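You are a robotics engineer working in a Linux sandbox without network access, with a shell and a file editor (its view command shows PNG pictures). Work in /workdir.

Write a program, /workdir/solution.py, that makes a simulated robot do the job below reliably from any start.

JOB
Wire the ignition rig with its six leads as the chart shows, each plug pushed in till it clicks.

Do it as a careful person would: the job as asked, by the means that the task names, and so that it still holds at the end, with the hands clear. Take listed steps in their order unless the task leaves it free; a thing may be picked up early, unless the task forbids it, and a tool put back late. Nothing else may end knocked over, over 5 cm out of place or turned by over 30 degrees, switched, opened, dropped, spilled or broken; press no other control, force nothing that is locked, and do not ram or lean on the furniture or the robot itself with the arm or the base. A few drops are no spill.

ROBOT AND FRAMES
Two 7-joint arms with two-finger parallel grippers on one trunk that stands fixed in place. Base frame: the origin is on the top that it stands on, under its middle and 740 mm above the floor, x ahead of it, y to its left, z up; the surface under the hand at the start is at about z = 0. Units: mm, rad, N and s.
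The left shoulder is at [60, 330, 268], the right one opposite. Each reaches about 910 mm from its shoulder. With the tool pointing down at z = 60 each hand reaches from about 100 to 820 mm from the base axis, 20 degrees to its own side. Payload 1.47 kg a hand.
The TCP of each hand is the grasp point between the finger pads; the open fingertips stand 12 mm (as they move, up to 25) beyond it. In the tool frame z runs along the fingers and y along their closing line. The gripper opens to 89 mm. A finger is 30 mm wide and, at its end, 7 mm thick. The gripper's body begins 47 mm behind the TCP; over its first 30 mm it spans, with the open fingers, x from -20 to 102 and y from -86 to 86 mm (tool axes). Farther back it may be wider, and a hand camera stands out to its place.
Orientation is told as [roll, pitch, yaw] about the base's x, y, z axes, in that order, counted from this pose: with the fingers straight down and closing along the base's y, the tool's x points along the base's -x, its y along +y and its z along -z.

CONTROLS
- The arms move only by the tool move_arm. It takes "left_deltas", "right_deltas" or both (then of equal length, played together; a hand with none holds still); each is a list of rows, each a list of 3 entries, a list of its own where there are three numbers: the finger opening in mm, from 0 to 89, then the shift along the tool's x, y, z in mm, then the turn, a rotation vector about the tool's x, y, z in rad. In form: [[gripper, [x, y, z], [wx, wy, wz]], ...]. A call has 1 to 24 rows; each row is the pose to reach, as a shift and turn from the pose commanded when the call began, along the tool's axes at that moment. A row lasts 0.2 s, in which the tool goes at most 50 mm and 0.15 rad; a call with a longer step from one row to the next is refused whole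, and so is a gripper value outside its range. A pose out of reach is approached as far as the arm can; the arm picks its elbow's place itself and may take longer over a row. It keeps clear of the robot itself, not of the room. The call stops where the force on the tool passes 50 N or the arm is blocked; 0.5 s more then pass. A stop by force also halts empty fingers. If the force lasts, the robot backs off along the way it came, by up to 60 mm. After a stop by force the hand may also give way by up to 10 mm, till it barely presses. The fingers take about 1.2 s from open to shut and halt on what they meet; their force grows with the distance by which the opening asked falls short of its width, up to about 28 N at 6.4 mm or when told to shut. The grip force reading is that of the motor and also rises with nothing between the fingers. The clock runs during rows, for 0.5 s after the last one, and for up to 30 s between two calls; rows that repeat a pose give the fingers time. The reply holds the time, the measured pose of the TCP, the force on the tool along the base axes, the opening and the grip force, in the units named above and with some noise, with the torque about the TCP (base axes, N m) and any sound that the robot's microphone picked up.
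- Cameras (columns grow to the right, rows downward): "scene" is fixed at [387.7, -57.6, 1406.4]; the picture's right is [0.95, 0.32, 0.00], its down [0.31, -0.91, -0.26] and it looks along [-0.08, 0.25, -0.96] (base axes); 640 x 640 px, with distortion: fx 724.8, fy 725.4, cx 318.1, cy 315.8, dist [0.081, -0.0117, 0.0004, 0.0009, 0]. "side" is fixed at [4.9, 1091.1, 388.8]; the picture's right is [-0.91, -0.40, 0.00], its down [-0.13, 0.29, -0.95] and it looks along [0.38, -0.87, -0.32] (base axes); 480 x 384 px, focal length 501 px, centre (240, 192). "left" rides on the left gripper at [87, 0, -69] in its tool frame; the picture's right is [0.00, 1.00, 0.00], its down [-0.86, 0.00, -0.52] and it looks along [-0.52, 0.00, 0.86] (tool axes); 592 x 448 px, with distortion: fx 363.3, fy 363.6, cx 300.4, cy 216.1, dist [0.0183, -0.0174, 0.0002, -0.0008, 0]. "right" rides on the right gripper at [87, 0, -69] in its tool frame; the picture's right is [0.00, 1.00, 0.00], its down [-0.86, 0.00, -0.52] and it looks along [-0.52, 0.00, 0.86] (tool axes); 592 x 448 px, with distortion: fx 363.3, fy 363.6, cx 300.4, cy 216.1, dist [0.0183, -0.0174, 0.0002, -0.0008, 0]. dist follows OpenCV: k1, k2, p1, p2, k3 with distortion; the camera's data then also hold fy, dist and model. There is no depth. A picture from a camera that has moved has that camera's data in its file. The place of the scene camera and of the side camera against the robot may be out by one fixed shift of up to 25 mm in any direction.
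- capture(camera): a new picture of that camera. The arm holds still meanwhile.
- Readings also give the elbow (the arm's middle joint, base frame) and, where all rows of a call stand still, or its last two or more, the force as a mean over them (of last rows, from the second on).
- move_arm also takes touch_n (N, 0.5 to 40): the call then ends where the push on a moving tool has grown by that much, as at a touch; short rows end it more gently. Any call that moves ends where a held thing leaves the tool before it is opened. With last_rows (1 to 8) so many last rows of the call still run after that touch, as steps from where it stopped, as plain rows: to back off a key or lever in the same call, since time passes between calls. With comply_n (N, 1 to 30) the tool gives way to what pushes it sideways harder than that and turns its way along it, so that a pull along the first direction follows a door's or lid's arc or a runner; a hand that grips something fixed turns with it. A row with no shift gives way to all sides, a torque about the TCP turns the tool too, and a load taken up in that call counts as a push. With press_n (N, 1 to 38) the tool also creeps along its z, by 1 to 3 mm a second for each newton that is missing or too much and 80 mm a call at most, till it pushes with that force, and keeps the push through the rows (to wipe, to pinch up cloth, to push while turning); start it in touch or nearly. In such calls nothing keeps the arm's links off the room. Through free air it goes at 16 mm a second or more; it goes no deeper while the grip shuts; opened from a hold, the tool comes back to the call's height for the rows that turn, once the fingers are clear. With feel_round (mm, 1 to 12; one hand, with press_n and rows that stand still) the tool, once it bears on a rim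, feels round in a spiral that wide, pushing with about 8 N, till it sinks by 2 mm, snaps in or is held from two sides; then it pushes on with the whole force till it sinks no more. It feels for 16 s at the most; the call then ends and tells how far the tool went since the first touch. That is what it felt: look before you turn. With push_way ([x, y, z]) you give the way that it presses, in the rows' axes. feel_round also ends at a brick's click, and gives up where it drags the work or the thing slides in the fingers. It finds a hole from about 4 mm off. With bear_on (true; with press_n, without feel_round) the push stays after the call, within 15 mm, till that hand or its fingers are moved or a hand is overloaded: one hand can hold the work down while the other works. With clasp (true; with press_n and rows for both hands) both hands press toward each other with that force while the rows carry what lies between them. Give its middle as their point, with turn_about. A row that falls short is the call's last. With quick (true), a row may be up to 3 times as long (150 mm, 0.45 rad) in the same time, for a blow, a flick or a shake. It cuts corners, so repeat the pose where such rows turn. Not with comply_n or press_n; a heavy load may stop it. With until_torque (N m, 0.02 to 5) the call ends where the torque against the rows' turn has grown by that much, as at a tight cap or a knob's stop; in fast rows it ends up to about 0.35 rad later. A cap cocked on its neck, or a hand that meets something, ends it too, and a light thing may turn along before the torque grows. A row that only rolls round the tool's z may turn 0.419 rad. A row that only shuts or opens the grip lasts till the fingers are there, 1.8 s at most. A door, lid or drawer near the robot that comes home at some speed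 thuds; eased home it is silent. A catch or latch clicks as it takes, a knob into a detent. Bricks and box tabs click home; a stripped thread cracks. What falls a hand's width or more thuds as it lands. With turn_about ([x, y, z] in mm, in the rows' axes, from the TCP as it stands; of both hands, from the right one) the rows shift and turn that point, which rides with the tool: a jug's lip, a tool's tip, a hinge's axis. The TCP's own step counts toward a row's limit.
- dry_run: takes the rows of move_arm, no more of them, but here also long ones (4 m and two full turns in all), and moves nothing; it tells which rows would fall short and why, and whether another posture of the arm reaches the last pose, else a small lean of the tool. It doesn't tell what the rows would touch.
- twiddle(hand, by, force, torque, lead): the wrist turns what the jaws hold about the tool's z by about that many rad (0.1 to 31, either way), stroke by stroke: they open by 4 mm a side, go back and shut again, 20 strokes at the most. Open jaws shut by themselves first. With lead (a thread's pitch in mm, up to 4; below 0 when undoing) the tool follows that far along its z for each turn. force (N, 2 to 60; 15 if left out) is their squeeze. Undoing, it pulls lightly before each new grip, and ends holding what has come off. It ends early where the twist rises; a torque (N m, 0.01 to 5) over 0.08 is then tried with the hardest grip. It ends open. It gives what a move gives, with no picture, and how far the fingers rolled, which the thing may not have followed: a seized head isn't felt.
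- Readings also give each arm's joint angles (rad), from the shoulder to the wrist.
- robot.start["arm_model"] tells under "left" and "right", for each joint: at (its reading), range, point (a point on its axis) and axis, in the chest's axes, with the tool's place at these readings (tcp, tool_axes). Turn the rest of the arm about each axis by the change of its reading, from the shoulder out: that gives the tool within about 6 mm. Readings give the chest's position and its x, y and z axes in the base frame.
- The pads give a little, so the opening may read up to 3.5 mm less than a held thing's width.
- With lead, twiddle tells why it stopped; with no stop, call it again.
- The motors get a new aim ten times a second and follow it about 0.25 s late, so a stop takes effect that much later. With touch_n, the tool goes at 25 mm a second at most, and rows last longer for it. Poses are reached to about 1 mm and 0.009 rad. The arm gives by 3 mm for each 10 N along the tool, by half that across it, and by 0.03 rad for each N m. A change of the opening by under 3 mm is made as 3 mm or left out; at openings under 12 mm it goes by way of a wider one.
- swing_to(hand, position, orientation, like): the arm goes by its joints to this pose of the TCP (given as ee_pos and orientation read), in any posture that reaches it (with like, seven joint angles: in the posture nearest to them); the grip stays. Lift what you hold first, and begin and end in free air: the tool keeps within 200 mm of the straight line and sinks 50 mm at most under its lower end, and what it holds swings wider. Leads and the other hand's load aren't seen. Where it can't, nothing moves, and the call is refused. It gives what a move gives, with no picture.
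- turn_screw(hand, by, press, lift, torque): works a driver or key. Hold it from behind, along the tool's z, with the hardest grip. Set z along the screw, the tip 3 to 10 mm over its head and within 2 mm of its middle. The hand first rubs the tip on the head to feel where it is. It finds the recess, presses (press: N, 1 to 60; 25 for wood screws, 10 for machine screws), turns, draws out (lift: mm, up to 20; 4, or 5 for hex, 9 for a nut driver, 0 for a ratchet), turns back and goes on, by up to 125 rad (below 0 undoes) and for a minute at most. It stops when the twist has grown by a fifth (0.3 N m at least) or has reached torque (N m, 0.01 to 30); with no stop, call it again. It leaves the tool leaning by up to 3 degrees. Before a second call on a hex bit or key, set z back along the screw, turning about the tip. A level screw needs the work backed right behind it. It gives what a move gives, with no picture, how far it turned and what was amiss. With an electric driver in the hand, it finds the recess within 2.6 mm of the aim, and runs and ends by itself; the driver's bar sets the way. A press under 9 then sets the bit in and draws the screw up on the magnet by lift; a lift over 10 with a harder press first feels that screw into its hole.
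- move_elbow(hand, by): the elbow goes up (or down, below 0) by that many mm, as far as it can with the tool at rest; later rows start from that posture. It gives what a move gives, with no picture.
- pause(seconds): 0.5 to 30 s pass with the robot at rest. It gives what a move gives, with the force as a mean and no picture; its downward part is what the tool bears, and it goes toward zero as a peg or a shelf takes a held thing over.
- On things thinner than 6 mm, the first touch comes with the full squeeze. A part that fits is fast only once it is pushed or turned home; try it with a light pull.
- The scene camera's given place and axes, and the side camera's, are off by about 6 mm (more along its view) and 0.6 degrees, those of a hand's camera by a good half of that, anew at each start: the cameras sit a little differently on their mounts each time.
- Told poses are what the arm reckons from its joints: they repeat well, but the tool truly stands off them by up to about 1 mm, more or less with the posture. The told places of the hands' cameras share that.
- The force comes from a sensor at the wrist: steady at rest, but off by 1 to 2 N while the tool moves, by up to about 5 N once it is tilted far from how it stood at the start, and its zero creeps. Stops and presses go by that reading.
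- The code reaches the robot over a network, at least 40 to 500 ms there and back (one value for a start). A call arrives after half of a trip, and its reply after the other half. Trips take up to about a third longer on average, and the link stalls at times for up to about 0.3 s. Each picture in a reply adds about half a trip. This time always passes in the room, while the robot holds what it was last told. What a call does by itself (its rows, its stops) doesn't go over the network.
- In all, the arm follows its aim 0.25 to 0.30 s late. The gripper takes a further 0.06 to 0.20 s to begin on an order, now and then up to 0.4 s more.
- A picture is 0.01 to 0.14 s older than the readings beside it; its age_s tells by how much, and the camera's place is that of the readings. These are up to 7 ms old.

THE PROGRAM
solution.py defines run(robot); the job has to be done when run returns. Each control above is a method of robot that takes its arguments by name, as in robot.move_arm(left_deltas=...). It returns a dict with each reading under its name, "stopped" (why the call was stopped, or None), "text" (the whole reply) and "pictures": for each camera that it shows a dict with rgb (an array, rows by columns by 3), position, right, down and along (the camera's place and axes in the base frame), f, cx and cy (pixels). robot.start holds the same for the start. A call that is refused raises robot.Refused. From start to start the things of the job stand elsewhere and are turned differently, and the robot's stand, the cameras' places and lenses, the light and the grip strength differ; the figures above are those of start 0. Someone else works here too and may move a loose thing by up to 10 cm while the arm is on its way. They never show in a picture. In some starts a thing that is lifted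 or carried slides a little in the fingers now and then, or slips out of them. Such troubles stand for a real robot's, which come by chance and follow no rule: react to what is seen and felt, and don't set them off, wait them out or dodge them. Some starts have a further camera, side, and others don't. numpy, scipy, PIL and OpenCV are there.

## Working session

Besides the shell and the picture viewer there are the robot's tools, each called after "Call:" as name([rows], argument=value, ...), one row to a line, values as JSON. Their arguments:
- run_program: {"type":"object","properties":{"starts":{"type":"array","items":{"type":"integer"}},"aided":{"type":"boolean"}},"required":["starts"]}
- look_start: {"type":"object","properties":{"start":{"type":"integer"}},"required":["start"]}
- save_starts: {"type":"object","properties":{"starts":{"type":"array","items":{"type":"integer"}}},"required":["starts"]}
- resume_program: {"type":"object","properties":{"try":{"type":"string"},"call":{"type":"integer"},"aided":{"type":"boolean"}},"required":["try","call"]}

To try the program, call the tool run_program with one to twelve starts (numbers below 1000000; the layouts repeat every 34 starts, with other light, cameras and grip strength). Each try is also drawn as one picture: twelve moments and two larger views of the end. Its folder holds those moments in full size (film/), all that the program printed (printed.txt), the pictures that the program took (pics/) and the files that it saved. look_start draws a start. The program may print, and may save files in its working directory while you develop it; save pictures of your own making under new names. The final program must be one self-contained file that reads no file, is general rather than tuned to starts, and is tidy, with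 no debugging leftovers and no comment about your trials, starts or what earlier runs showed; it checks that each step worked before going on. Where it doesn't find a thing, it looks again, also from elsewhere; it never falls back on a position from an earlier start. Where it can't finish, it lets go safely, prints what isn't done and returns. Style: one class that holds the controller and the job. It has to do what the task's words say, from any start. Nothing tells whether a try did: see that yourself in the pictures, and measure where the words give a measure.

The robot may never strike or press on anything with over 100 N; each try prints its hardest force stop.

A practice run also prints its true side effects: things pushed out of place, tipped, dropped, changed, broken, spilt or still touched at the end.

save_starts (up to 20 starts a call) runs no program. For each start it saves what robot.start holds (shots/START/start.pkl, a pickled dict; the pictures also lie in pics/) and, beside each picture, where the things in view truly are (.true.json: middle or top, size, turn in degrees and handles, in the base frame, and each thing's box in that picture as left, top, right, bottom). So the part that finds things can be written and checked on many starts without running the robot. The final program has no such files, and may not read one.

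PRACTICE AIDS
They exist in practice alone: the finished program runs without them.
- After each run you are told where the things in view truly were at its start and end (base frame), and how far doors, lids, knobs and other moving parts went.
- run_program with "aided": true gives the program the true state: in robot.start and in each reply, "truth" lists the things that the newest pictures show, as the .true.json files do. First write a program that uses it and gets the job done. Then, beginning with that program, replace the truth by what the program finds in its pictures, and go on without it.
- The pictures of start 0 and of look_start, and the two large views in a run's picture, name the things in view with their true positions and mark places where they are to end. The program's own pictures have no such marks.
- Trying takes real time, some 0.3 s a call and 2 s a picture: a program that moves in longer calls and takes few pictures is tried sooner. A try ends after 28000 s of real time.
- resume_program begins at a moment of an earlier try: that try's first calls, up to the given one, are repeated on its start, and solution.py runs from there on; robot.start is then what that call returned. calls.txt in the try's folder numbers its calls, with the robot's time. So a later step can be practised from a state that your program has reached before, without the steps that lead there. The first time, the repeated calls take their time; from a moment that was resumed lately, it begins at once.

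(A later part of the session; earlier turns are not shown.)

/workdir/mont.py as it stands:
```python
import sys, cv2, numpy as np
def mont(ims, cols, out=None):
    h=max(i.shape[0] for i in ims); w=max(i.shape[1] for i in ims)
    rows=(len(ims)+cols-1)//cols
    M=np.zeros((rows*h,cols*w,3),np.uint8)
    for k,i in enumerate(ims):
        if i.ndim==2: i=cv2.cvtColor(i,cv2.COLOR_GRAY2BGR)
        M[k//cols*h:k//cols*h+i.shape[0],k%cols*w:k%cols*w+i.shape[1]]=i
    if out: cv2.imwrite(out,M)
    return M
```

View /workdir/v/sc1.png

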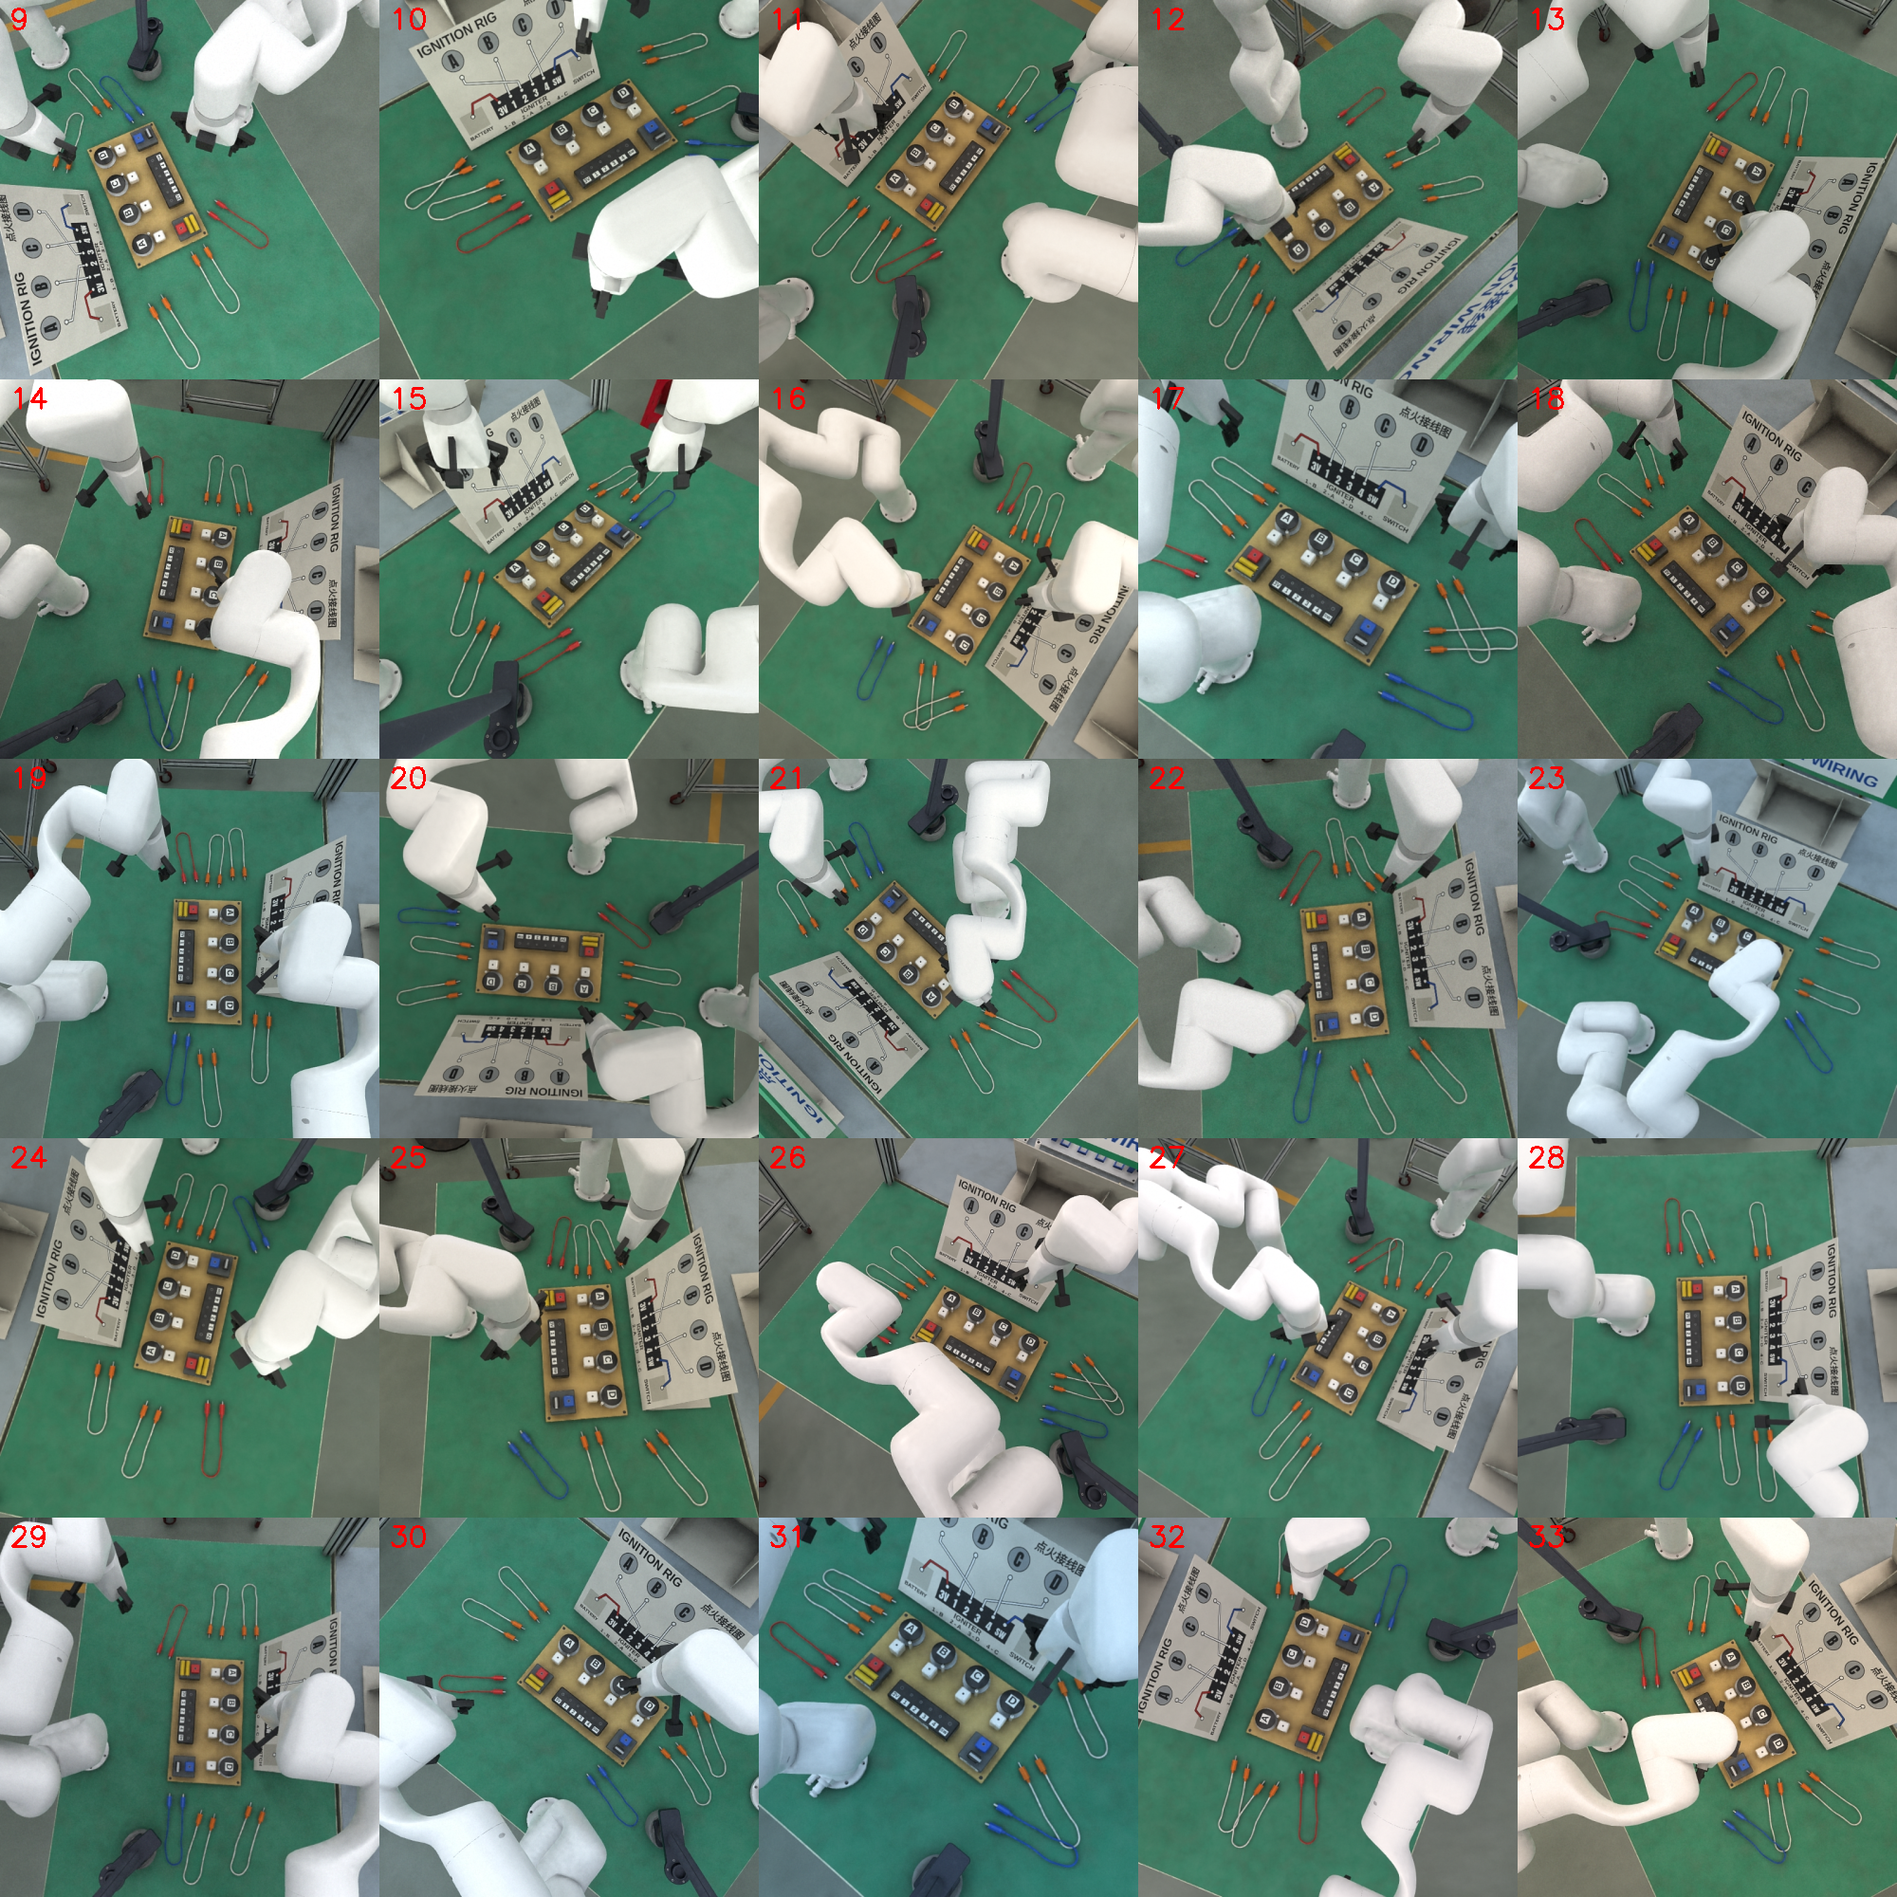

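```bash
cd /workdir; cat > base.py <<'E'
import time, pickle, os
import numpy as np, cv2
from scipy.spatial.transform import Rotation as Rot, Slerp
R0=np.diag([-1.,1,-1])
def pose_of(r,h):
    return np.array(r[h+'_ee_pos'],float), Rot.from_euler('xyz',r[h+'_orientation']).as_matrix()@R0
def rpy(R): return Rot.from_matrix(R@R0).as_euler('xyz')
def tool(yaw,tilt=0):
    """tool x (camera side) points to azimuth yaw; tilt>0 raises the camera side"""
    x=np.array([np.cos(yaw),np.sin(yaw),0]); z=np.array([0,0,-1.])
    x2=np.cos(tilt)*x-np.sin(tilt)*z; z2=np.cos(tilt)*z+np.sin(tilt)*x
    return np.column_stack([x2,np.cross(z2,x2),z2])
class Bot:
    def __init__(s,robot):
        s.r=robot; s.last=robot.start; s.cmd={h:pose_of(robot.start,h) for h in('left','right')}; s.grip={h:s.last[h+'_gripper_width'] for h in ('left','right')}; s.n=0
    def call(s,name,**kw):
        t=time.time(); r=getattr(s.r,name)(**kw); s.last=r if 'left_ee_pos' in r else s.last
        print('##',name,'real %.1f'%(time.time()-t),'t',r.get('time'),'stop',r.get('stopped'),list(r.get('pictures',{})))
        return r
    def go(s,h,p=None,R=None,g=None,step=40,astep=.13,hold=0,**kw):
        p0,Ra=s.cmd[h]; p=p0 if p is None else np.array(p,float); R=Ra if R is None else R
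        if g is not None: s.grip[h]=g
        w=Rot.from_matrix(Ra.T@R).as_rotvec()
        n=max(1,int(np.ceil(max(np.linalg.norm(p-p0)/step,np.linalg.norm(w)/astep))))
        P=[(p0+(p-p0)*k/n,Ra@Rot.from_rotvec(w*k/n).as_matrix()) for k in range(1,n+1)]+[(p,R)]*hold
        while P:
            c,P=P[:24],P[24:]; pa,Rb=s.cmd[h]
            rows=[[float(min(89,s.grip[h])),(Rb.T@(a-pa)).tolist(),Rot.from_matrix(Rb.T@b).as_rotvec().tolist()] for a,b in c]
            r=s.call('move_arm',**{h+'_deltas':rows},**kw)
            s.cmd[h]=c[-1]
            if r['stopped']: s.cmd[h]=pose_of(r,h); break
        m=pose_of(r,h)
        print('  at',m[0],'err',np.round(m[0]-p,1),np.round(np.degrees(Rot.from_matrix(m[1]@R.T).as_rotvec()),2),'F',r[h+'_wrist_force'],'T',r[h+'_wrist_torque'],'w',r[h+'_gripper_width'],r[h+'_grasp_force'],'q',r[h+'_joint angles'])
        return r
    def swing(s,h,p,R,like=None):
        kw={} if like is None else {'like':list(map(float,like))}
        r=s.call('swing_to',hand=h,position=list(map(float,p)),orientation=rpy(R).tolist(),**kw)
        s.cmd[h]=(np.array(p,float),R); print('  at',r[h+'_ee_pos'],r[h+'_orientation'],r[h+'_joint angles']); return r
    def snap(s,c,name=None):
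        r=s.call('capture',camera=c); s.n+=1
        pickle.dump(r,open(f'cap_{name or s.n}.pkl','wb')); return r
E
cat > exp.py <<'E'
def run(robot):
    print(os.getcwd(), os.path.exists('/workdir/base.py'))
    b=Bot(robot)
    r=b.go('right',[400,-200,300]); print(r['text']); print(r.keys())
    r=b.swing('left',[330,270,250],tool(0.0)); print(r['text'])
    r=b.snap('left'); print(r['text'])
    for p,yaw,t in [((300,270,150),0,.5),((250,270,100),0,.5),((300,380,80),0,.5),((300,170,80),0,.5),((300,270,130),1.2,0),((300,270,130),0,0),((300,270,130),-1.2,0)]:
        b.go('left',p,tool(yaw,t)); b.snap('left')
    b.go('left',(330,400,200),tool(0,0.3))
    b.go('left',(330,540,60),tool(0,0.3)); b.snap('left')
    b.go('left',(330,540,60),tool(1.5,0)); b.snap('left')
    b.go('left',(330,540,200),tool(1.5,0),g=13); b.snap('left'); b.snap('side'); b.snap('scene')
E
cat base.py exp.py > solution.py
```

```text
(no output)
```

Call:
run_program(starts=[0], aided=true)

```text
start 0: the program ran to its end; ended at 33 s after 26 calls; force stops 0; side effects: none; picture: runs/003_start0/film.png
truly, at the start (base frame, mm): spark lead middle [307.0, 634.0, 3.0]; orange plug middle [310.0, 516.0, 7.0], turned -62.0 degrees; orange plug middle [347.0, 545.0, 7.0], turned -13.0 degrees; spark lead middle [452.0, 676.0, 2.0]; orange plug middle [405.0, 577.0, 7.0], turned -126.0 degrees; orange plug middle [446.0, 567.0, 7.0], turned -105.0 degrees; spark lead middle [351.0, -170.0, 2.0]; orange plug middle [313.0, -68.0, 7.0], turned -106.0 degrees; orange plug middle [355.0, -61.0, 7.0], turned -78.0 degrees; spark lead middle [499.0, -118.0, 2.0]; orange plug middle [524.0, -11.0, 7.0], turned -139.0 degrees; orange plug middle [562.0, -29.0, 7.0],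 turned -112.0 degrees; red lead middle [270.0, 638.0, 4.0]; red plug middle [198.0, 575.0, 7.0], turned -34.0 degrees; red plug middle [238.0, 522.0, 7.0], turned -16.0 degrees; blue lead middle [209.0, -119.0, 2.0]
truly, at the end (base frame, mm): spark lead middle [307.0, 634.0, 3.0]; orange plug middle [310.0, 516.0, 7.0], turned -62.0 degrees; orange plug middle [347.0, 545.0, 7.0], turned -13.0 degrees; spark lead middle [452.0, 676.0, 2.0]; orange plug middle [405.0, 577.0, 7.0], turned -126.0 degrees; orange plug middle [446.0, 567.0, 7.0], turned -105.0 degrees; spark lead middle [351.0, -170.0, 2.0]; orange plug middle [313.0, -68.0, 7.0], turned -106.0 degrees; orange plug middle [355.0, -61.0, 7.0], turned -78.0 degrees; spark lead middle [499.0, -118.0, 2.0]; orange plug middle [524.0, -11.0, 7.0], turned -139.0 degrees; orange plug middle [562.0, -29.0, 7.0], turned -112.0 degrees; red lead middle [270.0, 638.0, 4.0]; red plug middle [198.0, 575.0, 7.0], turned -34.0 degrees; red plug middle [238.0, 522.0, 7.0], turned -16.0 degrees; blue lead middle [209.0, -119.0, 2.0]
, 0.3] T [-0.06, 0.01, -0.02] w 88.8 0.1 q [1.333, -2.021, -0.899, 3.161, -1.33, 1.876, 1.185]
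## capture real 1.4 t None stop None ['left']
## move_arm real 1.7 t 11.2 stop None []
  at [333.6 378.8 124.3] err [33.6 -1.2 44.3] [-0.1   4.13 -0.03] F [0.1, 0.0, 0.4] T [0.0, 0.03, 0.0] w 88.8 0.0 q [0.688, -1.861, -1.274, 3.084, -1.536, 1.524, 0.597]
## capture real 2.0 t None stop None ['left']
## move_arm real 1.7 t 13.5 stop None []
  at [333.6 168.3 123.5] err [33.6 -1.7 43.5] [0.1  4.18 0.07] F [0.0, 0.1, 0.3] T [-0.02, 0.01, -0.02] w 88.8 0.1 q [1.747, -1.201, -1.098, 2.897, -1.471, 1.325, 1.632]
## capture real 1.3 t None stop None ['left']
## move_arm real 2.4 t 16.4 stop None []
  at [337.4 269.  174. ] err [37.4 -1.  44. ] [-0.02  4.06  0.1 ] F [0.3, -0.1, 0.3] T [0.0, 0.04, -0.01] w 88.8 0.1 q [1.494, -1.208, -1.038, 2.597, -0.878, 1.55, 2.231]
## capture real 2.1 t None stop None ['left']
## move_arm real 3.0 t 20.1 stop None []
  at [337.2 268.9 173.1] err [37.2 -1.1 43.1] [-0.11  4.01 -0.02] F [0.4, 0.2, 0.1] T [-0.03, 0.05, 0.01] w 88.8 0.1 q [1.641, -1.452, -1.054, 2.574, -1.002, 1.761, 1.161]
## capture real 1.4 t None stop None ['left']
## move_arm real 2.4 t 23.0 stop None []
  at [336.3 269.1 173.3] err [36.3 -0.9 43.3] [0.27 4.04 0.02] F [0.3, -0.1, -0.1] T [0.0, 0.04, 0.0] w 88.8 0.2 q [1.778, -1.665, -1.026, 2.552, -1.084, 1.97, 0.068]
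## capture real 2.2 t None stop None ['left']
## move_arm real 2.5 t 25.9 stop None []
  at [371.4 399.2 241.7] err [41.4 -0.8 41.7] [-0.    3.9   0.02] F [0.0, -0.1, 0.0] T [0.01, 0.0, 0.0] w 88.8 0.1 q [1.335, -1.677, -0.826, 2.555, -1.152, 1.892, 0.785]
## move_arm real 1.7 t 27.6 stop None []
  at [361.2 539.1 101.5] err [31.2 -0.9 41.5] [-0.11  4.18 -0.12] F [0.0, 0.0, 0.3] T [0.0, 0.0, 0.01] w 88.8 0.1 q [0.792, -1.658, -1.361, 2.615, -1.491, 1.531, 0.262]
## capture real 1.5 t None stop None ['left']
## move_arm real 2.9 t 31.0 stop None []
  at [361.5 539.4 101.8] err [31.5 -0.6 41.8] [0.18 4.12 0.03] F [0.2, -0.4, 0.1] T [0.05, 0.04, -0.01] w 88.8 0.1 q [1.04, -1.391, -1.361, 2.409, -1.276, 1.644, 1.829]
## capture real 2.7 t None stop None ['left']
## move_arm real 1.3 t 32.7 stop None []
  at [371.5 539.7 241.9] err [41.5 -0.3 41.9] [ 0.13  4.18 -0.14] F [0.2, -0.2, -0.1] T [0.01, 0.03, 0.0] w 13.6 0.0 q [1.122, -1.248, -1.068, 2.171, -0.991, 1.841, 1.794]
## capture real 1.4 t None stop None ['left']
## capture real 0.9 t None stop None ['side']
## capture real 1.8 t None stop None ['scene']
```

```bash
cd /workdir; ls runs/003_start0 runs/003_start0/pics; head -c 4500 runs/003_start0/printed.txt; head -c 1500 runs/003_start0/calls.txt
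```

```text
runs/003_start0:
calls.txt
cap_1.pkl
cap_10.pkl
cap_11.pkl
cap_12.pkl
cap_13.pkl
cap_2.pkl
cap_3.pkl
cap_4.pkl
cap_5.pkl
cap_6.pkl
cap_7.pkl
cap_8.pkl
cap_9.pkl
film
film.png
pics
printed.txt
solution.py

runs/003_start0/pics:
000_left.json
000_left.png
000_right.json
000_right.png
000_scene.json
000_scene.png
000_side.json
000_side.png
004_left.json
004_left.png
006_left.json
006_left.png
008_left.json
008_left.png
011_left.json
011_left.png
013_left.json
013_left.png
016_left.json
016_left.png
018_left.json
018_left.png
021_left.json
021_left.png
024_left.json
024_left.png
027_left.json
027_left.png
029_left.json
029_left.png
030_side.json
030_side.png
031_scene.json
031_scene.png
/workdir/runs/003_start0 True
## move_arm real 2.0 t 2.0 stop None []
  at [ 399.8 -200.8  300.1] err [-0.2 -0.8  0.1] [0.11 0.   0.  ] F [0.0, 0.0, -0.3] T [0.0, 0.0, 0.0] w 88.8 0.1 q [0.356, -0.393, 0.005, 2.22, 0.003, 1.312, -2.78]
time: 2.0
left_ee_pos: [385.3, 541.4, 297.5]
left_orientation: [-0.002, 0.0, 0.0]
left_wrist_force: [-0.1, -0.2, 0.0]
left_wrist_torque: [0.03, -0.01, 0.0]
left_gripper_width: 88.8
left_grasp_force: 0.3
left_joint angles: [-0.874, -0.318, 0.258, 2.152, 0.084, 1.3, 2.489]
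left_elbow: [41.9, 288.0, 562.0]
right_ee_pos: [399.8, -200.8, 300.1]
right_orientation: [0.002, 0.0, 0.0]
right_wrist_force: [0.0, 0.0, -0.3]
right_wrist_torque: [0.0, 0.0, 0.0]
right_gripper_width: 88.8
right_grasp_force: 0.1
right_joint angles: [0.356, -0.393, 0.005, 2.22, 0.003, 1.312, -2.78]
right_elbow: [0.0, -351.9, 558.8]
right joints allow a turn about the tool's z of: [6.283, -0.349]
chest position: [0.1, 0.2, 267.9]
chest axes: [[1.0, -0.0001, 0.0], [0.0001, 1.0, 0.0], [0.0, 0.0, 1.0]]
dict_keys(['stopped', 'text', 'time', 'left_ee_pos', 'left_orientation', 'left_wrist_force', 'left_wrist_torque', 'left_gripper_width', 'left_grasp_force', 'left_joint angles', 'left_elbow', 'right_ee_pos', 'right_orientation', 'right_wrist_force', 'right_wrist_torque', 'right_gripper_width', 'right_grasp_force', 'right_joint angles', 'right_elbow', "right joints allow a turn about the tool's z of", 'chest position', 'chest axes', 'truth', 'pictures'])
## swing_to real 3.1 t 5.3 stop None []
  at [330.1, 269.3, 249.6] [-0.002, 0.002, 3.136] [0.497, -0.723, -0.22, 2.578, -0.155, 1.278, 0.372]
time: 5.3
left_ee_pos: [330.1, 269.3, 249.6]
left_orientation: [-0.002, 0.002, 3.136]
left_wrist_force: [0.1, -0.2, 0.3]
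left_wrist_torque: [0.03, 0.01, 0.0]
left_gripper_width: 88.8
left_grasp_force: 0.1
left_joint angles: [0.497, -0.723, -0.22, 2.578, -0.155, 1.278, 0.372]
left_elbow: [-71.1, 414.1, 522.2]
right_ee_pos: [399.9, -200.1, 299.9]
right_orientation: [0.0, 0.0, 0.0]
right_wrist_force: [0.0, 0.0, -0.3]
right_wrist_torque: [0.0, 0.0, 0.0]
right_gripper_width: 88.8
right_grasp_force: 0.1
right_joint angles: [0.358, -0.391, 0.007, 2.218, 0.003, 1.314, -2.78]
right_elbow: [1.0, -352.1, 559.0]
chest position: [0.1, 0.2, 267.9]
chest axes: [[1.0, 0.0, 0.0], [0.0, 1.0, 0.0], [0.0, 0.0, 1.0]]
## capture real 2.5 t None stop None ['left']
taken
## move_arm real 1.7 t 7.1 stop None []
  at [303.8 269.6 163.2] err [ 3.8 -0.4 13.2] [-0.16  3.72  0.01] F [0.0, 0.1, 0.5] T [-0.02, 0.03, -0.01] w 88.8 0.0 q [0.654, -1.33, -0.429, 3.163, -0.747, 0.983, 0.796]
## capture real 1.5 t None stop None ['left']
## move_arm real 1.4 t 8.7 stop None []
  at [285.2 269.1 147. ] err [35.2 -0.9 47. ] [ 0.01  4.01 -0.21] F [-0.1, 0.4, 0.3] T [-0.06, 0.01, -0.02] w 88.8 0.1 q [1.333, -2.021, -0.899, 3.161, -1.33, 1.876, 1.185]
## capture real 1.4 t None stop None ['left']
## move_arm real 1.7 t 11.2 stop None []
  at [333.6 378.8 124.3] err [33.6 -1.2 44.3] [-0.1   4.13 -0.03] F [0.1, 0.0, 0.4] T [0.0, 0.03, 0.0] w 88.8 0.0 q [0.688, -1.861, -1.274, 3.084, -1.536, 1.524, 0.597]
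## capture real 2.0 t None stop None ['left']
## move_arm real 1.7 t 13.5 stop None []
  at [333.6 168.3 123.5] err [33.6 -1.7 43.5] [0.1  4.18 0.07] F [0.0, 0.1, 0.3] T [-0.02, 0.01, -0.02] w 88.8 0.1 q [1.747, -1.201, -1.098, 2.897, -1.471, 1.325, 1.632]
## capture real 1.3 t None stop None ['left']
## move_arm real 2.4 t 16.4 stop None []
  at [337.4 269.  174. ] err [37.4 -1.  44. ] [-0.02  4.06  0.1 ] F [0.3, -0.1, 0.3] T [0.0, 0.04, -0.01] w 88.8 0.1 q [1.494, -1.208, -1.038, 2.597, -0.878, 1.55, 2.231]
## capture real 2.1 t None stop None ['left']
## move_arm real 3.0 t 20.1 stop None []
  at [337.2 268.9 173.1] err [37.2 -1.1 43.1] [-0.11  4.01 -0.02] F [0.4, 0.2, 0.1] T [-0.03, 0.05, 0.01] w 88.8 0.1 q [1.641, -1.452, -1.054, 2.574, -1.002, 1.761, 1.161]
## capture real 1.4 t None stop None ['left']
## move_arm real 2.4 t 23.0 stop None []
  at [336.3 269.1 173.3] err [36.3 -0.9 43.3] [0.27 4.04 0.02] F [0.3, -0.1, -0.1] T [0.0, 0.04, 0.0] w 88.8 0.2 q [1.778, -1.665, -1.026, 2.552, -1.084, 1.97, 0.068]
## capture real 2.2 t None stop None ['left']
## move_arm real 2.5 t 25.9 stop None []
  at [371.4 399.2 241.7] err [41.4 -0.8 41.7] [-0.    3.9   0.02] F [0.0, -0.1, 0.0] T [0.01, 0.0, 0.0] w 88.8 0.1 q [1.335, -1.677, -0.826, 2.555, -1.152, 1.892, 0.785]
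## move_arm real 1.7 t 27.6 stop None []
  at [361.2 539.1 101.5] err [31.2 -0.9 41.5] [-0.11  4.18 -0.12] F [0.0, 0.0, 01 2.0 s move_arm
2 5.3 s swing_to
3 5.4 s capture
4 7.1 s move_arm
5 7.3 s capture
6 8.7 s move_arm
7 8.9 s capture
8 11.2 s move_arm
9 11.4 s capture
10 13.5 s move_arm
11 13.6 s capture
12 16.4 s move_arm
13 16.6 s capture
14 20.1 s move_arm
15 20.2 s capture
16 23.0 s move_arm
17 23.2 s capture
18 25.9 s move_arm
19 27.6 s move_arm
20 27.8 s capture
21 31.0 s move_arm
22 31.1 s capture
23 32.7 s move_arm
24 32.9 s capture
25 33.1 s capture
26 33.3 s capture
```

```bash
cd /workdir; python3 -c "
from mont import *
P='runs/003_start0/pics/'
ims=[cv2.resize(cv2.imread(P+n+'_left.png'),None,fx=1.5,fy=1.5,interpolation=cv2.INTER_CUBIC) for n in ['004','008','011','024','027','029']]
mont(ims,2,'v/a.png')
"
```

```text
(no output)
```

View /workdir/v/a.png

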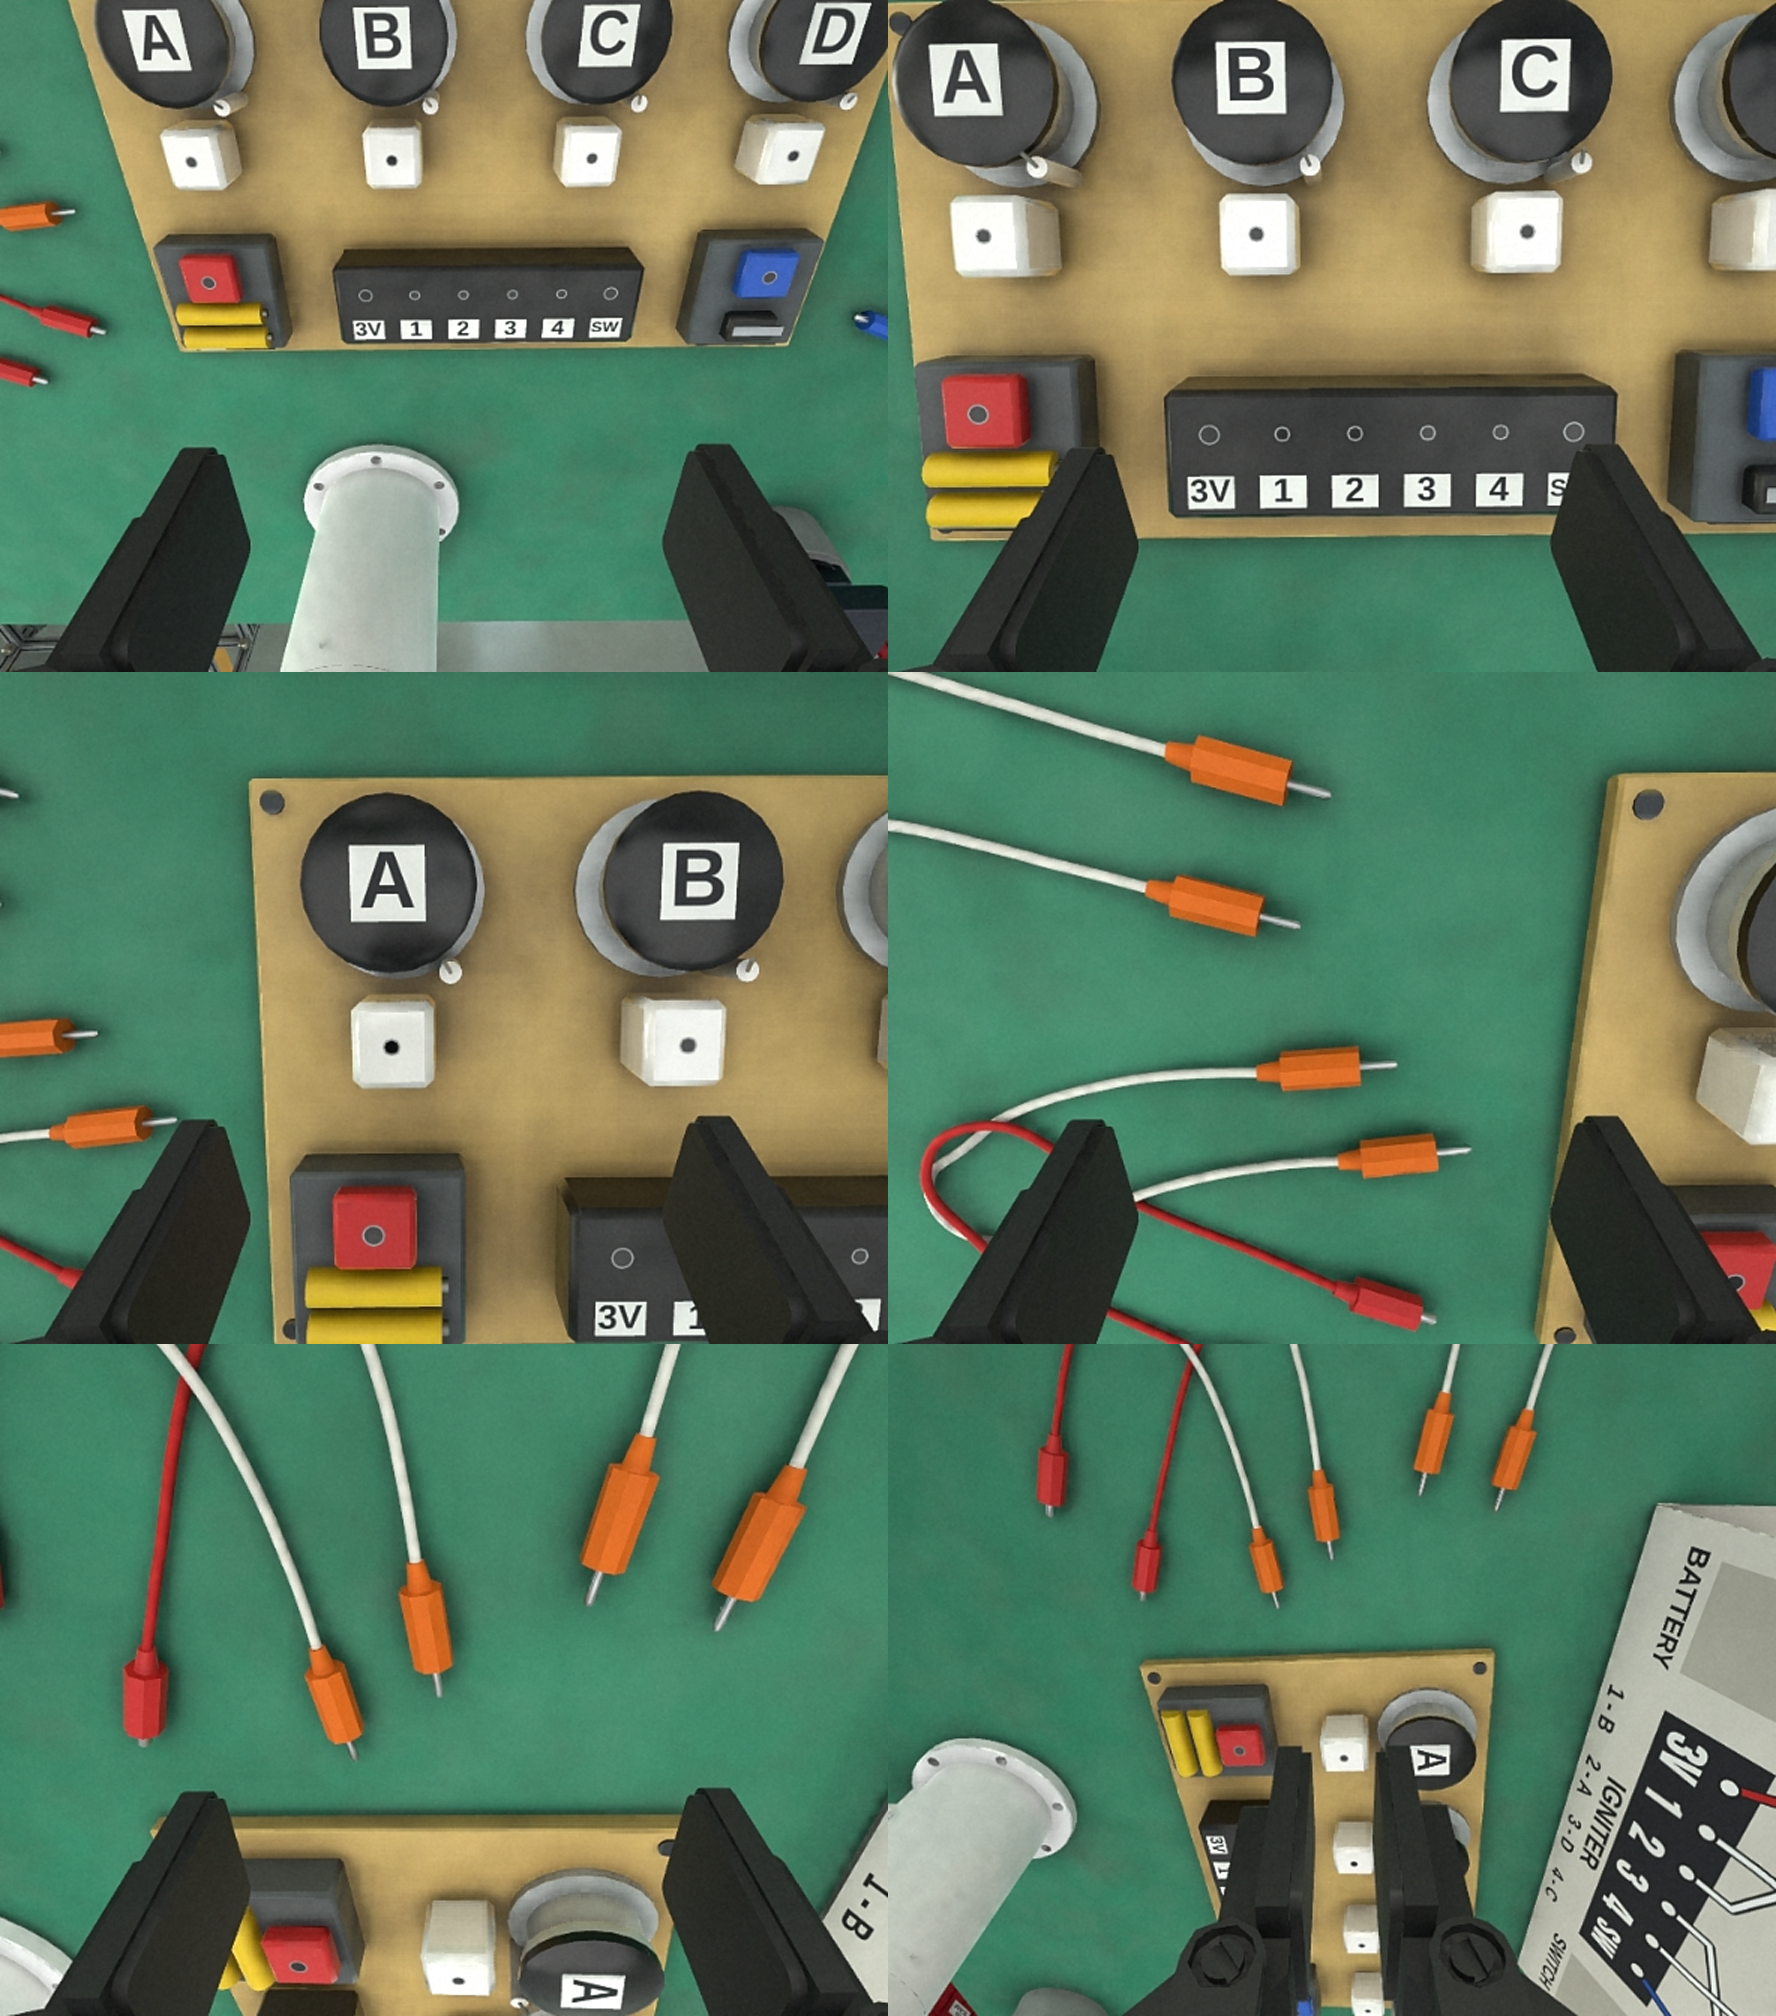

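```bash
cd /workdir; cat > camu.py <<'E'
import json, cv2, numpy as np
def load(path):
    c=json.load(open(path+'.json')); c['rgb']=cv2.imread(path+'.png')[:,:,::-1].copy(); return c
def K(c): return np.array([[c['f'],0,c['cx']],[0,c.get('fy',c['f']),c['cy']],[0,0,1.]])
def D(c): return np.array(c.get('dist',[0,0,0,0,0]),float)
def Rc(c):
    R=np.array([c['right'],c['down'],c['along']],float); u,_,v=np.linalg.svd(R); return u@v
def proj(c,P):
    P=(np.asarray(P,float).reshape(-1,3)-c['position'])@Rc(c).T
    return cv2.projectPoints(P,np.zeros(3),np.zeros(3),K(c),D(c))[0].reshape(-1,2)
def ray(c,uv):
    n=cv2.undistortPoints(np.asarray(uv,float).reshape(-1,1,2),K(c),D(c)).reshape(-1,2)
    d=np.c_[n,np.ones(len(n))]@Rc(c); return d/np.linalg.norm(d,axis=1)[:,None]
def onplane(c,uv,z):
    d=ray(c,uv); o=np.array(c['position']); return o+d*((z-o[2])/d[:,2])[:,None]
def tri(obs):
    A=np.zeros((3,3)); b=np.zeros(3)
    for c,uv in obs:
        d=ray(c,uv)[0]; M=np.eye(3)-np.outer(d,d); A+=M; b+=M@np.array(c['position'])
    X=np.linalg.solve(A,b); return X,[np.round(proj(c,X)[0]-uv,1) for c,uv in obs]
E
python3 - <<'E'
from camu import *
P='runs/003_start0/pics/'
C=[load(P+n+'_left') for n in ['004','008','011','024','027','029']]
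def o(k,x,y):
    return C[k],np.array([(x-888*(k%2)+.5)/1.5-.5,(y-672*(k//2)+.5)/1.5-.5])
pts={'A':[o(0,191,161),o(1,984,236),o(2,391,1047),o(4,458,1980),o(5,1344,1757)],
'B':[o(0,391,160),o(1,1256,234),o(2,688,1045),o(5,1353,1863)],
'C':[o(0,592,158),o(1,1527,232),o(5,1361,1945)],
'D':[o(0,793,156),o(5,1368,2008)],
'bat':[o(0,208,282),o(1,978,414),o(2,373,1236),o(4,298,1966),o(5,1239,1751)],
'3V':[o(0,365,295),o(1,1209,434),o(2,622,1258)],
'1':[o(0,414,295),o(1,1282,434)],
'2':[o(0,463,295),o(1,1355,433)],
'3':[o(0,512,294),o(1,1428,433),o(2,860,1256)],
'4':[o(0,561,294),o(1,1500,432)],
'SW':[o(0,610,293),o(1,1574,431)],
'screwA':[o(2,272,802),o(3,1648,803),o(5,1480,1668)],
'screwBat':[o(2,290,1329),o(3,1564,1335),o(5,1154,1678)],
'labelA':[o(0,160,40),o(1,965,80),o(2,388,883),o(4,594,1995),o(5,1430,1760)],
'labelB':[o(0,384,37),o(1,1251,77),o(2,700,881)],
'sparkA':[o(0,222,107),o(1,1037,166),o(2,450,971),o(4,519,2003)],
'cornerA':[o(2,250,780),o(3,1618,775),o(5,1495,1655)],
'p1front':[o(3,1289,783),o(4,738,1585),o(5,1506,1485)],
'p1tip':[o(3,1330,794),o(4,717,1630),o(5,1497,1509)],
'p1boot':[o(3,1166,750),o(4,796,1468),o(5,1528,1411)],
}
for k,v in pts.items():
    X,r=tri(v); print(k,X.round(1),np.abs(r).max())
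print(onplane(*o(0,769,277),42))
E
```

```text
A [347.9 399.2  43.6] 5.0
B [347.5 299.8  43.6] 3.3
C [348.1 200.1  43.3] 3.8
D [349.9 100.9  42.3] 2.5
bat [281.2 405.9  44.3] 4.2
3V [270.7 319.4  43. ] 1.0
1 [268.1 292.1  37.3] 0.7
2 [269.4 263.5  40.1] 0.8
3 [270.9 235.5  42.7] 1.3
4 [269.9 207.2  40.3] 0.5
SW [270.7 179.2  41.1] 0.9
screwA [434.6 445.4  13.1] 3.9
screwBat [224.6 445.1  15.2] 2.6
labelA [401.7 399.2  47. ] 6.0
labelB [400.7 299.7  45.1] 1.4
sparkA [372.3 379.4  41.4] 4.7
cornerA [443.1 454.   11.1] 4.0
p1front [442.8 555.3  10.7] 5.1
p1tip [438.7 542.8  13.3] 3.3
p1boot [450.3 590.2  14. ] 2.2
[[281.27979487  92.53476457  42.        ]]
```

```bash
cd /workdir; cat > ba0.py <<'E'
from camu import *
from scipy.optimize import least_squares
from scipy.spatial.transform import Rotation as Rot
P='runs/003_start0/pics/'
C=[load(P+n+'_left') for n in ['004','008','011','024','027','029']]
def o(k,x,y):
    return k,np.array([(x-888*(k%2)+.5)/1.5-.5,(y-672*(k//2)+.5)/1.5-.5])
pts={'A':[o(0,191,161),o(1,984,236),o(2,391,1047),o(4,458,1980),o(5,1344,1757)],
'B':[o(0,391,160),o(1,1256,234),o(2,688,1045),o(5,1353,1863)],
'C':[o(0,592,158),o(1,1527,232),o(5,1361,1945)],
'D':[o(0,793,156),o(5,1368,2008)],
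'bat':[o(0,208,282),o(1,978,414),o(2,373,1236),o(4,298,1966),o(5,1239,1751)],
'3V':[o(0,365,295),o(1,1209,434),o(2,622,1258)],
'3':[o(0,512,294),o(1,1428,433),o(2,860,1256)],
'screwA':[o(2,272,802),o(3,1648,803),o(5,1480,1668)],
'screwBat':[o(2,290,1329),o(3,1564,1335),o(5,1154,1678)],
'labelA':[o(0,160,40),o(1,965,80),o(2,388,883),o(4,594,1995),o(5,1430,1760)],
'labelB':[o(0,384,37),o(1,1251,77),o(2,700,881)],
'sparkA':[o(0,222,107),o(1,1037,166),o(2,450,971),o(4,519,2003)],
'cornerA':[o(2,250,780),o(3,1618,775),o(5,1495,1655)],
'p1tip':[o(3,1330,794),o(4,717,1630),o(5,1497,1509)],
'p1boot':[o(3,1166,750),o(4,796,1468),o(5,1528,1411)],
'p2tip':[o(3,1299,926),o(4,591,1605),o(5,1421,1495)],
'p2boot':[o(3,1147,888),o(4,646,1437),o(5,1445,1393)],
'p3tip':[o(3,1396,1065),o(4,439,1696),o(5,1331,1558),o(2,97,1033)],
'p3boot':[o(3,1257,1073),o(4,416,1564),o(5,1318,1471)],
'r1tip':[o(3,1436,1320),o(4,145,1746),o(5,1144,1599),o(0,105,331)],
'r1boot':[o(3,1338,1290),o(4,148,1651),o(5,1152,1532)],
}
def fix(c,x):
    R=Rc(c); d=dict(c); d['position']=np.array(c['position'])+x[:3]@R
    R2=Rot.from_rotvec(x[3:6]).as_matrix().T@R; d['right'],d['down'],d['along']=R2; return d
X0=np.array([tri([(C[k],u) for k,u in v])[0] for v in pts.values()])
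def res(x):
    CC=[fix(c,x[:6]) for c in C]; X=x[6:].reshape(-1,3)
    return np.concatenate([proj(CC[k],X[i])[0]-u for i,v in enumerate(pts.values()) for k,u in v]+[x[:3]/3*.5,x[3:6]/.006*.5])
s=least_squares(res,np.r_[np.zeros(6),X0.ravel()])
print(s.x[:3],np.degrees(s.x[3:6]),np.std(s.fun))
for k,X in zip(pts,s.x[6:].reshape(-1,3)): print(k,X.round(1))
CC=[fix(c,s.x[:6]) for c in C]
def op(k,x,y,z): return onplane(CC[k],o(k,x,y)[1],z)[0].round(1)
if __name__=='__main__':
    for n,a in dict(sw=(0,769,277),s1=(1,1282,434),s2=(1,1355,433),s4=(1,1500,432),sSW=(1,1574,431)).items(): print(n,op(*a,41))
E
python3 ba0.py
```

```text
[-0.36555588 -3.19554787  2.5056812 ] [-0.03533794 -0.0537139   0.36144008] 0.41826224451389166
A [348.9 399.9  39.5]
B [348.8 300.1  39.6]
C [348.4 200.2  39.4]
D [348.   99.5  37.3]
bat [281.9 407.5  39.8]
3V [273.1 320.1  39.9]
3 [272.7 236.1  39.5]
screwA [436.  445.6   9.4]
screwBat [225.  446.9  10.8]
labelA [402.9 399.2  43.5]
labelB [402.9 299.7  42.6]
sparkA [374.  379.7  37.6]
cornerA [444.4 454.4   6.9]
p1tip [439.7 542.3   6.6]
p1boot [452.  590.7   7.1]
p2tip [399.5 553.2   7.9]
p2boot [411.6 601.3   7.3]
p3tip [348.5 519.8   6.5]
p3boot [346.1 569.5   7.9]
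r1tip [230.8 500.5   7.5]
r1boot [247.1 541.8   6.8]
sw [282.6  94.5  41. ]
s1 [273.2 291.9  41. ]
s2 [273.3 264.   41. ]
s4 [273.2 208.8  41. ]
sSW [273.4 180.7  41. ]
```

```bash
cd /workdir; cat > kin.py <<'E'
import numpy as np
from scipy.spatial.transform import Rotation as Rot
def rod(a,t):
    K=np.array([[0,-a[2],a[1]],[a[2],0,-a[0]],[-a[1],a[0],0]]); return np.eye(3)+np.sin(t)*K+(1-np.cos(t))*K@K
class Kin:
    def __init__(s,start,h):
        m=start['arm_model'][h]; c=np.array(start['chest position'])
        s.at=np.array(m['at']); s.lo,s.hi=np.array(m['range']).T
        s.pt=np.array(m['point'])+c; s.ax=np.array(m['axis']); s.ax/=np.linalg.norm(s.ax,axis=1)[:,None]
        s.tcp=np.array(m['tcp'])+c; s.R=np.array(m['tool_axes']).T
    def fk(s,q):
        R=np.eye(3); t=np.zeros(3); P=[];A=[]
        for i in range(7):
            P.append(R@s.pt[i]+t); A.append(R@s.ax[i])
            Ri=rod(s.ax[i],q[i]-s.at[i]); t=t+R@(s.pt[i]-Ri@s.pt[i]); R=R@Ri
        return R@s.tcp+t,R@s.R,np.array(P),np.array(A)
    def ik(s,q,p,R,it=60):
        q=np.array(q,float)
        for _ in range(it):
            p0,Ra,P,A=s.fk(q)
            e=np.r_[(p-p0)/300,Rot.from_matrix(R@Ra.T).as_rotvec()]
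            if np.linalg.norm(e)<1e-3: return q,True
            J=np.vstack([np.cross(A,p0-P).T/300,A.T])
            dq=J.T@np.linalg.solve(J@J.T+1e-3*np.eye(6),e)
            dq*=min(1,.4/np.abs(dq).max()); q=np.clip(q+dq,s.lo,s.hi)
        return q,False
    def margin(s,q): return np.minimum(q-s.lo,s.hi-q).min()
    def solutions(s,p,R,n=40,seed=0):
        rng=np.random.default_rng(seed); out=[]
        for _ in range(n):
            q,ok=s.ik(rng.uniform([-1.5,-1,-1,.5,-2,-1,-2.5],[1.5,1,1,2.8,2,2.5,2.5]),p,R)
            if ok: out.append(q)
        return sorted(out,key=lambda q:-s.fk(q)[2][3][2]/300-min(s.margin(q),.6)+.3*abs(q[2]))
E
python3 - <<'E'
import re
s=open('/workdir/base.py').read()
s=s.replace("""        m=pose_of(r,h)
""","""        m=pose_of(r,h)
        if np.linalg.norm(m[0]-s.cmd[h][0])>4: print('SHORT',[l for l in r['text'].split('\\n') if not l.startswith(('left_','right_','chest','time'))]); s.cmd[h]=m
""")
s=s.replace("        kw={} if like is None","        if like is None: like=Kin(s.r.start,h).solutions(np.array(p,float),R)[0]\n        kw={} if like is None")
s+='''
def extra(r): print('   >',[l for l in r['text'].split('\\n') if not l.startswith(('left_','right_','chest','time'))])
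'''
open('/workdir/base.py','w').write(s)
E
cat > exp.py <<'E'
def run(robot):
    b=Bot(robot)
    b.swing('right',[400,-330,150],tool(0.0))
    for g,tilt,z in [(13,0,32),(30,0,32),(13,.96,38),(13,.785,38),(13,-.45,40)]:
        b.go('right',[450,-380,z+15],tool(0.0,tilt),g=g,hold=6)
        b.go('right',[450,-380,z])
        r=b.go('right',[450,-380,10],step=1.5,touch_n=3); extra(r)
        r=b.call('pause',seconds=.5); print('TOUCH',g,tilt,r['right_ee_pos'],r['right_wrist_force'],r['right_wrist_torque'],r['right_orientation'])
        b.go('right',[450,-380,60])
    b.go('right',[450,-200,200],tool(0,0),g=13)
    # left camera looks along -y at the right hand
    Rl=tool(-np.pi/2,np.pi/2+.54)
    b.swing('left',[450,150,230],tool(-np.pi/2,1.4))
    b.go('left',[450,60,200],tool(-np.pi/2,np.pi/2+.3))
    b.snap('left')
    b.go('right',[450,-200,120]); b.snap('left')
    b.go('right',[450,-200,200],tool(-np.pi/2,0)); b.snap('left')
    b.go('right',g=30,hold=5); b.snap('left')
    b.go('right',g=89,hold=5); b.snap('left')
    r=b.call('dry_run',right_deltas=[[13,[0,0,100],[0,0,0]],[13,[900,0,100],[0,0,0]]]); print(r)
    r=b.call('dry_run',right_deltas=[[13,[0,0,50],[0,0,1]]]); print(r)
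    r=b.call('dry_run',right_deltas=[[13,[0,0,50],[0,0,3]],[13,[0,0,50],[0,0,-3]]]); print(r)
E
cat kin.py base.py exp.py > solution.py
```

```text
(no output)
```

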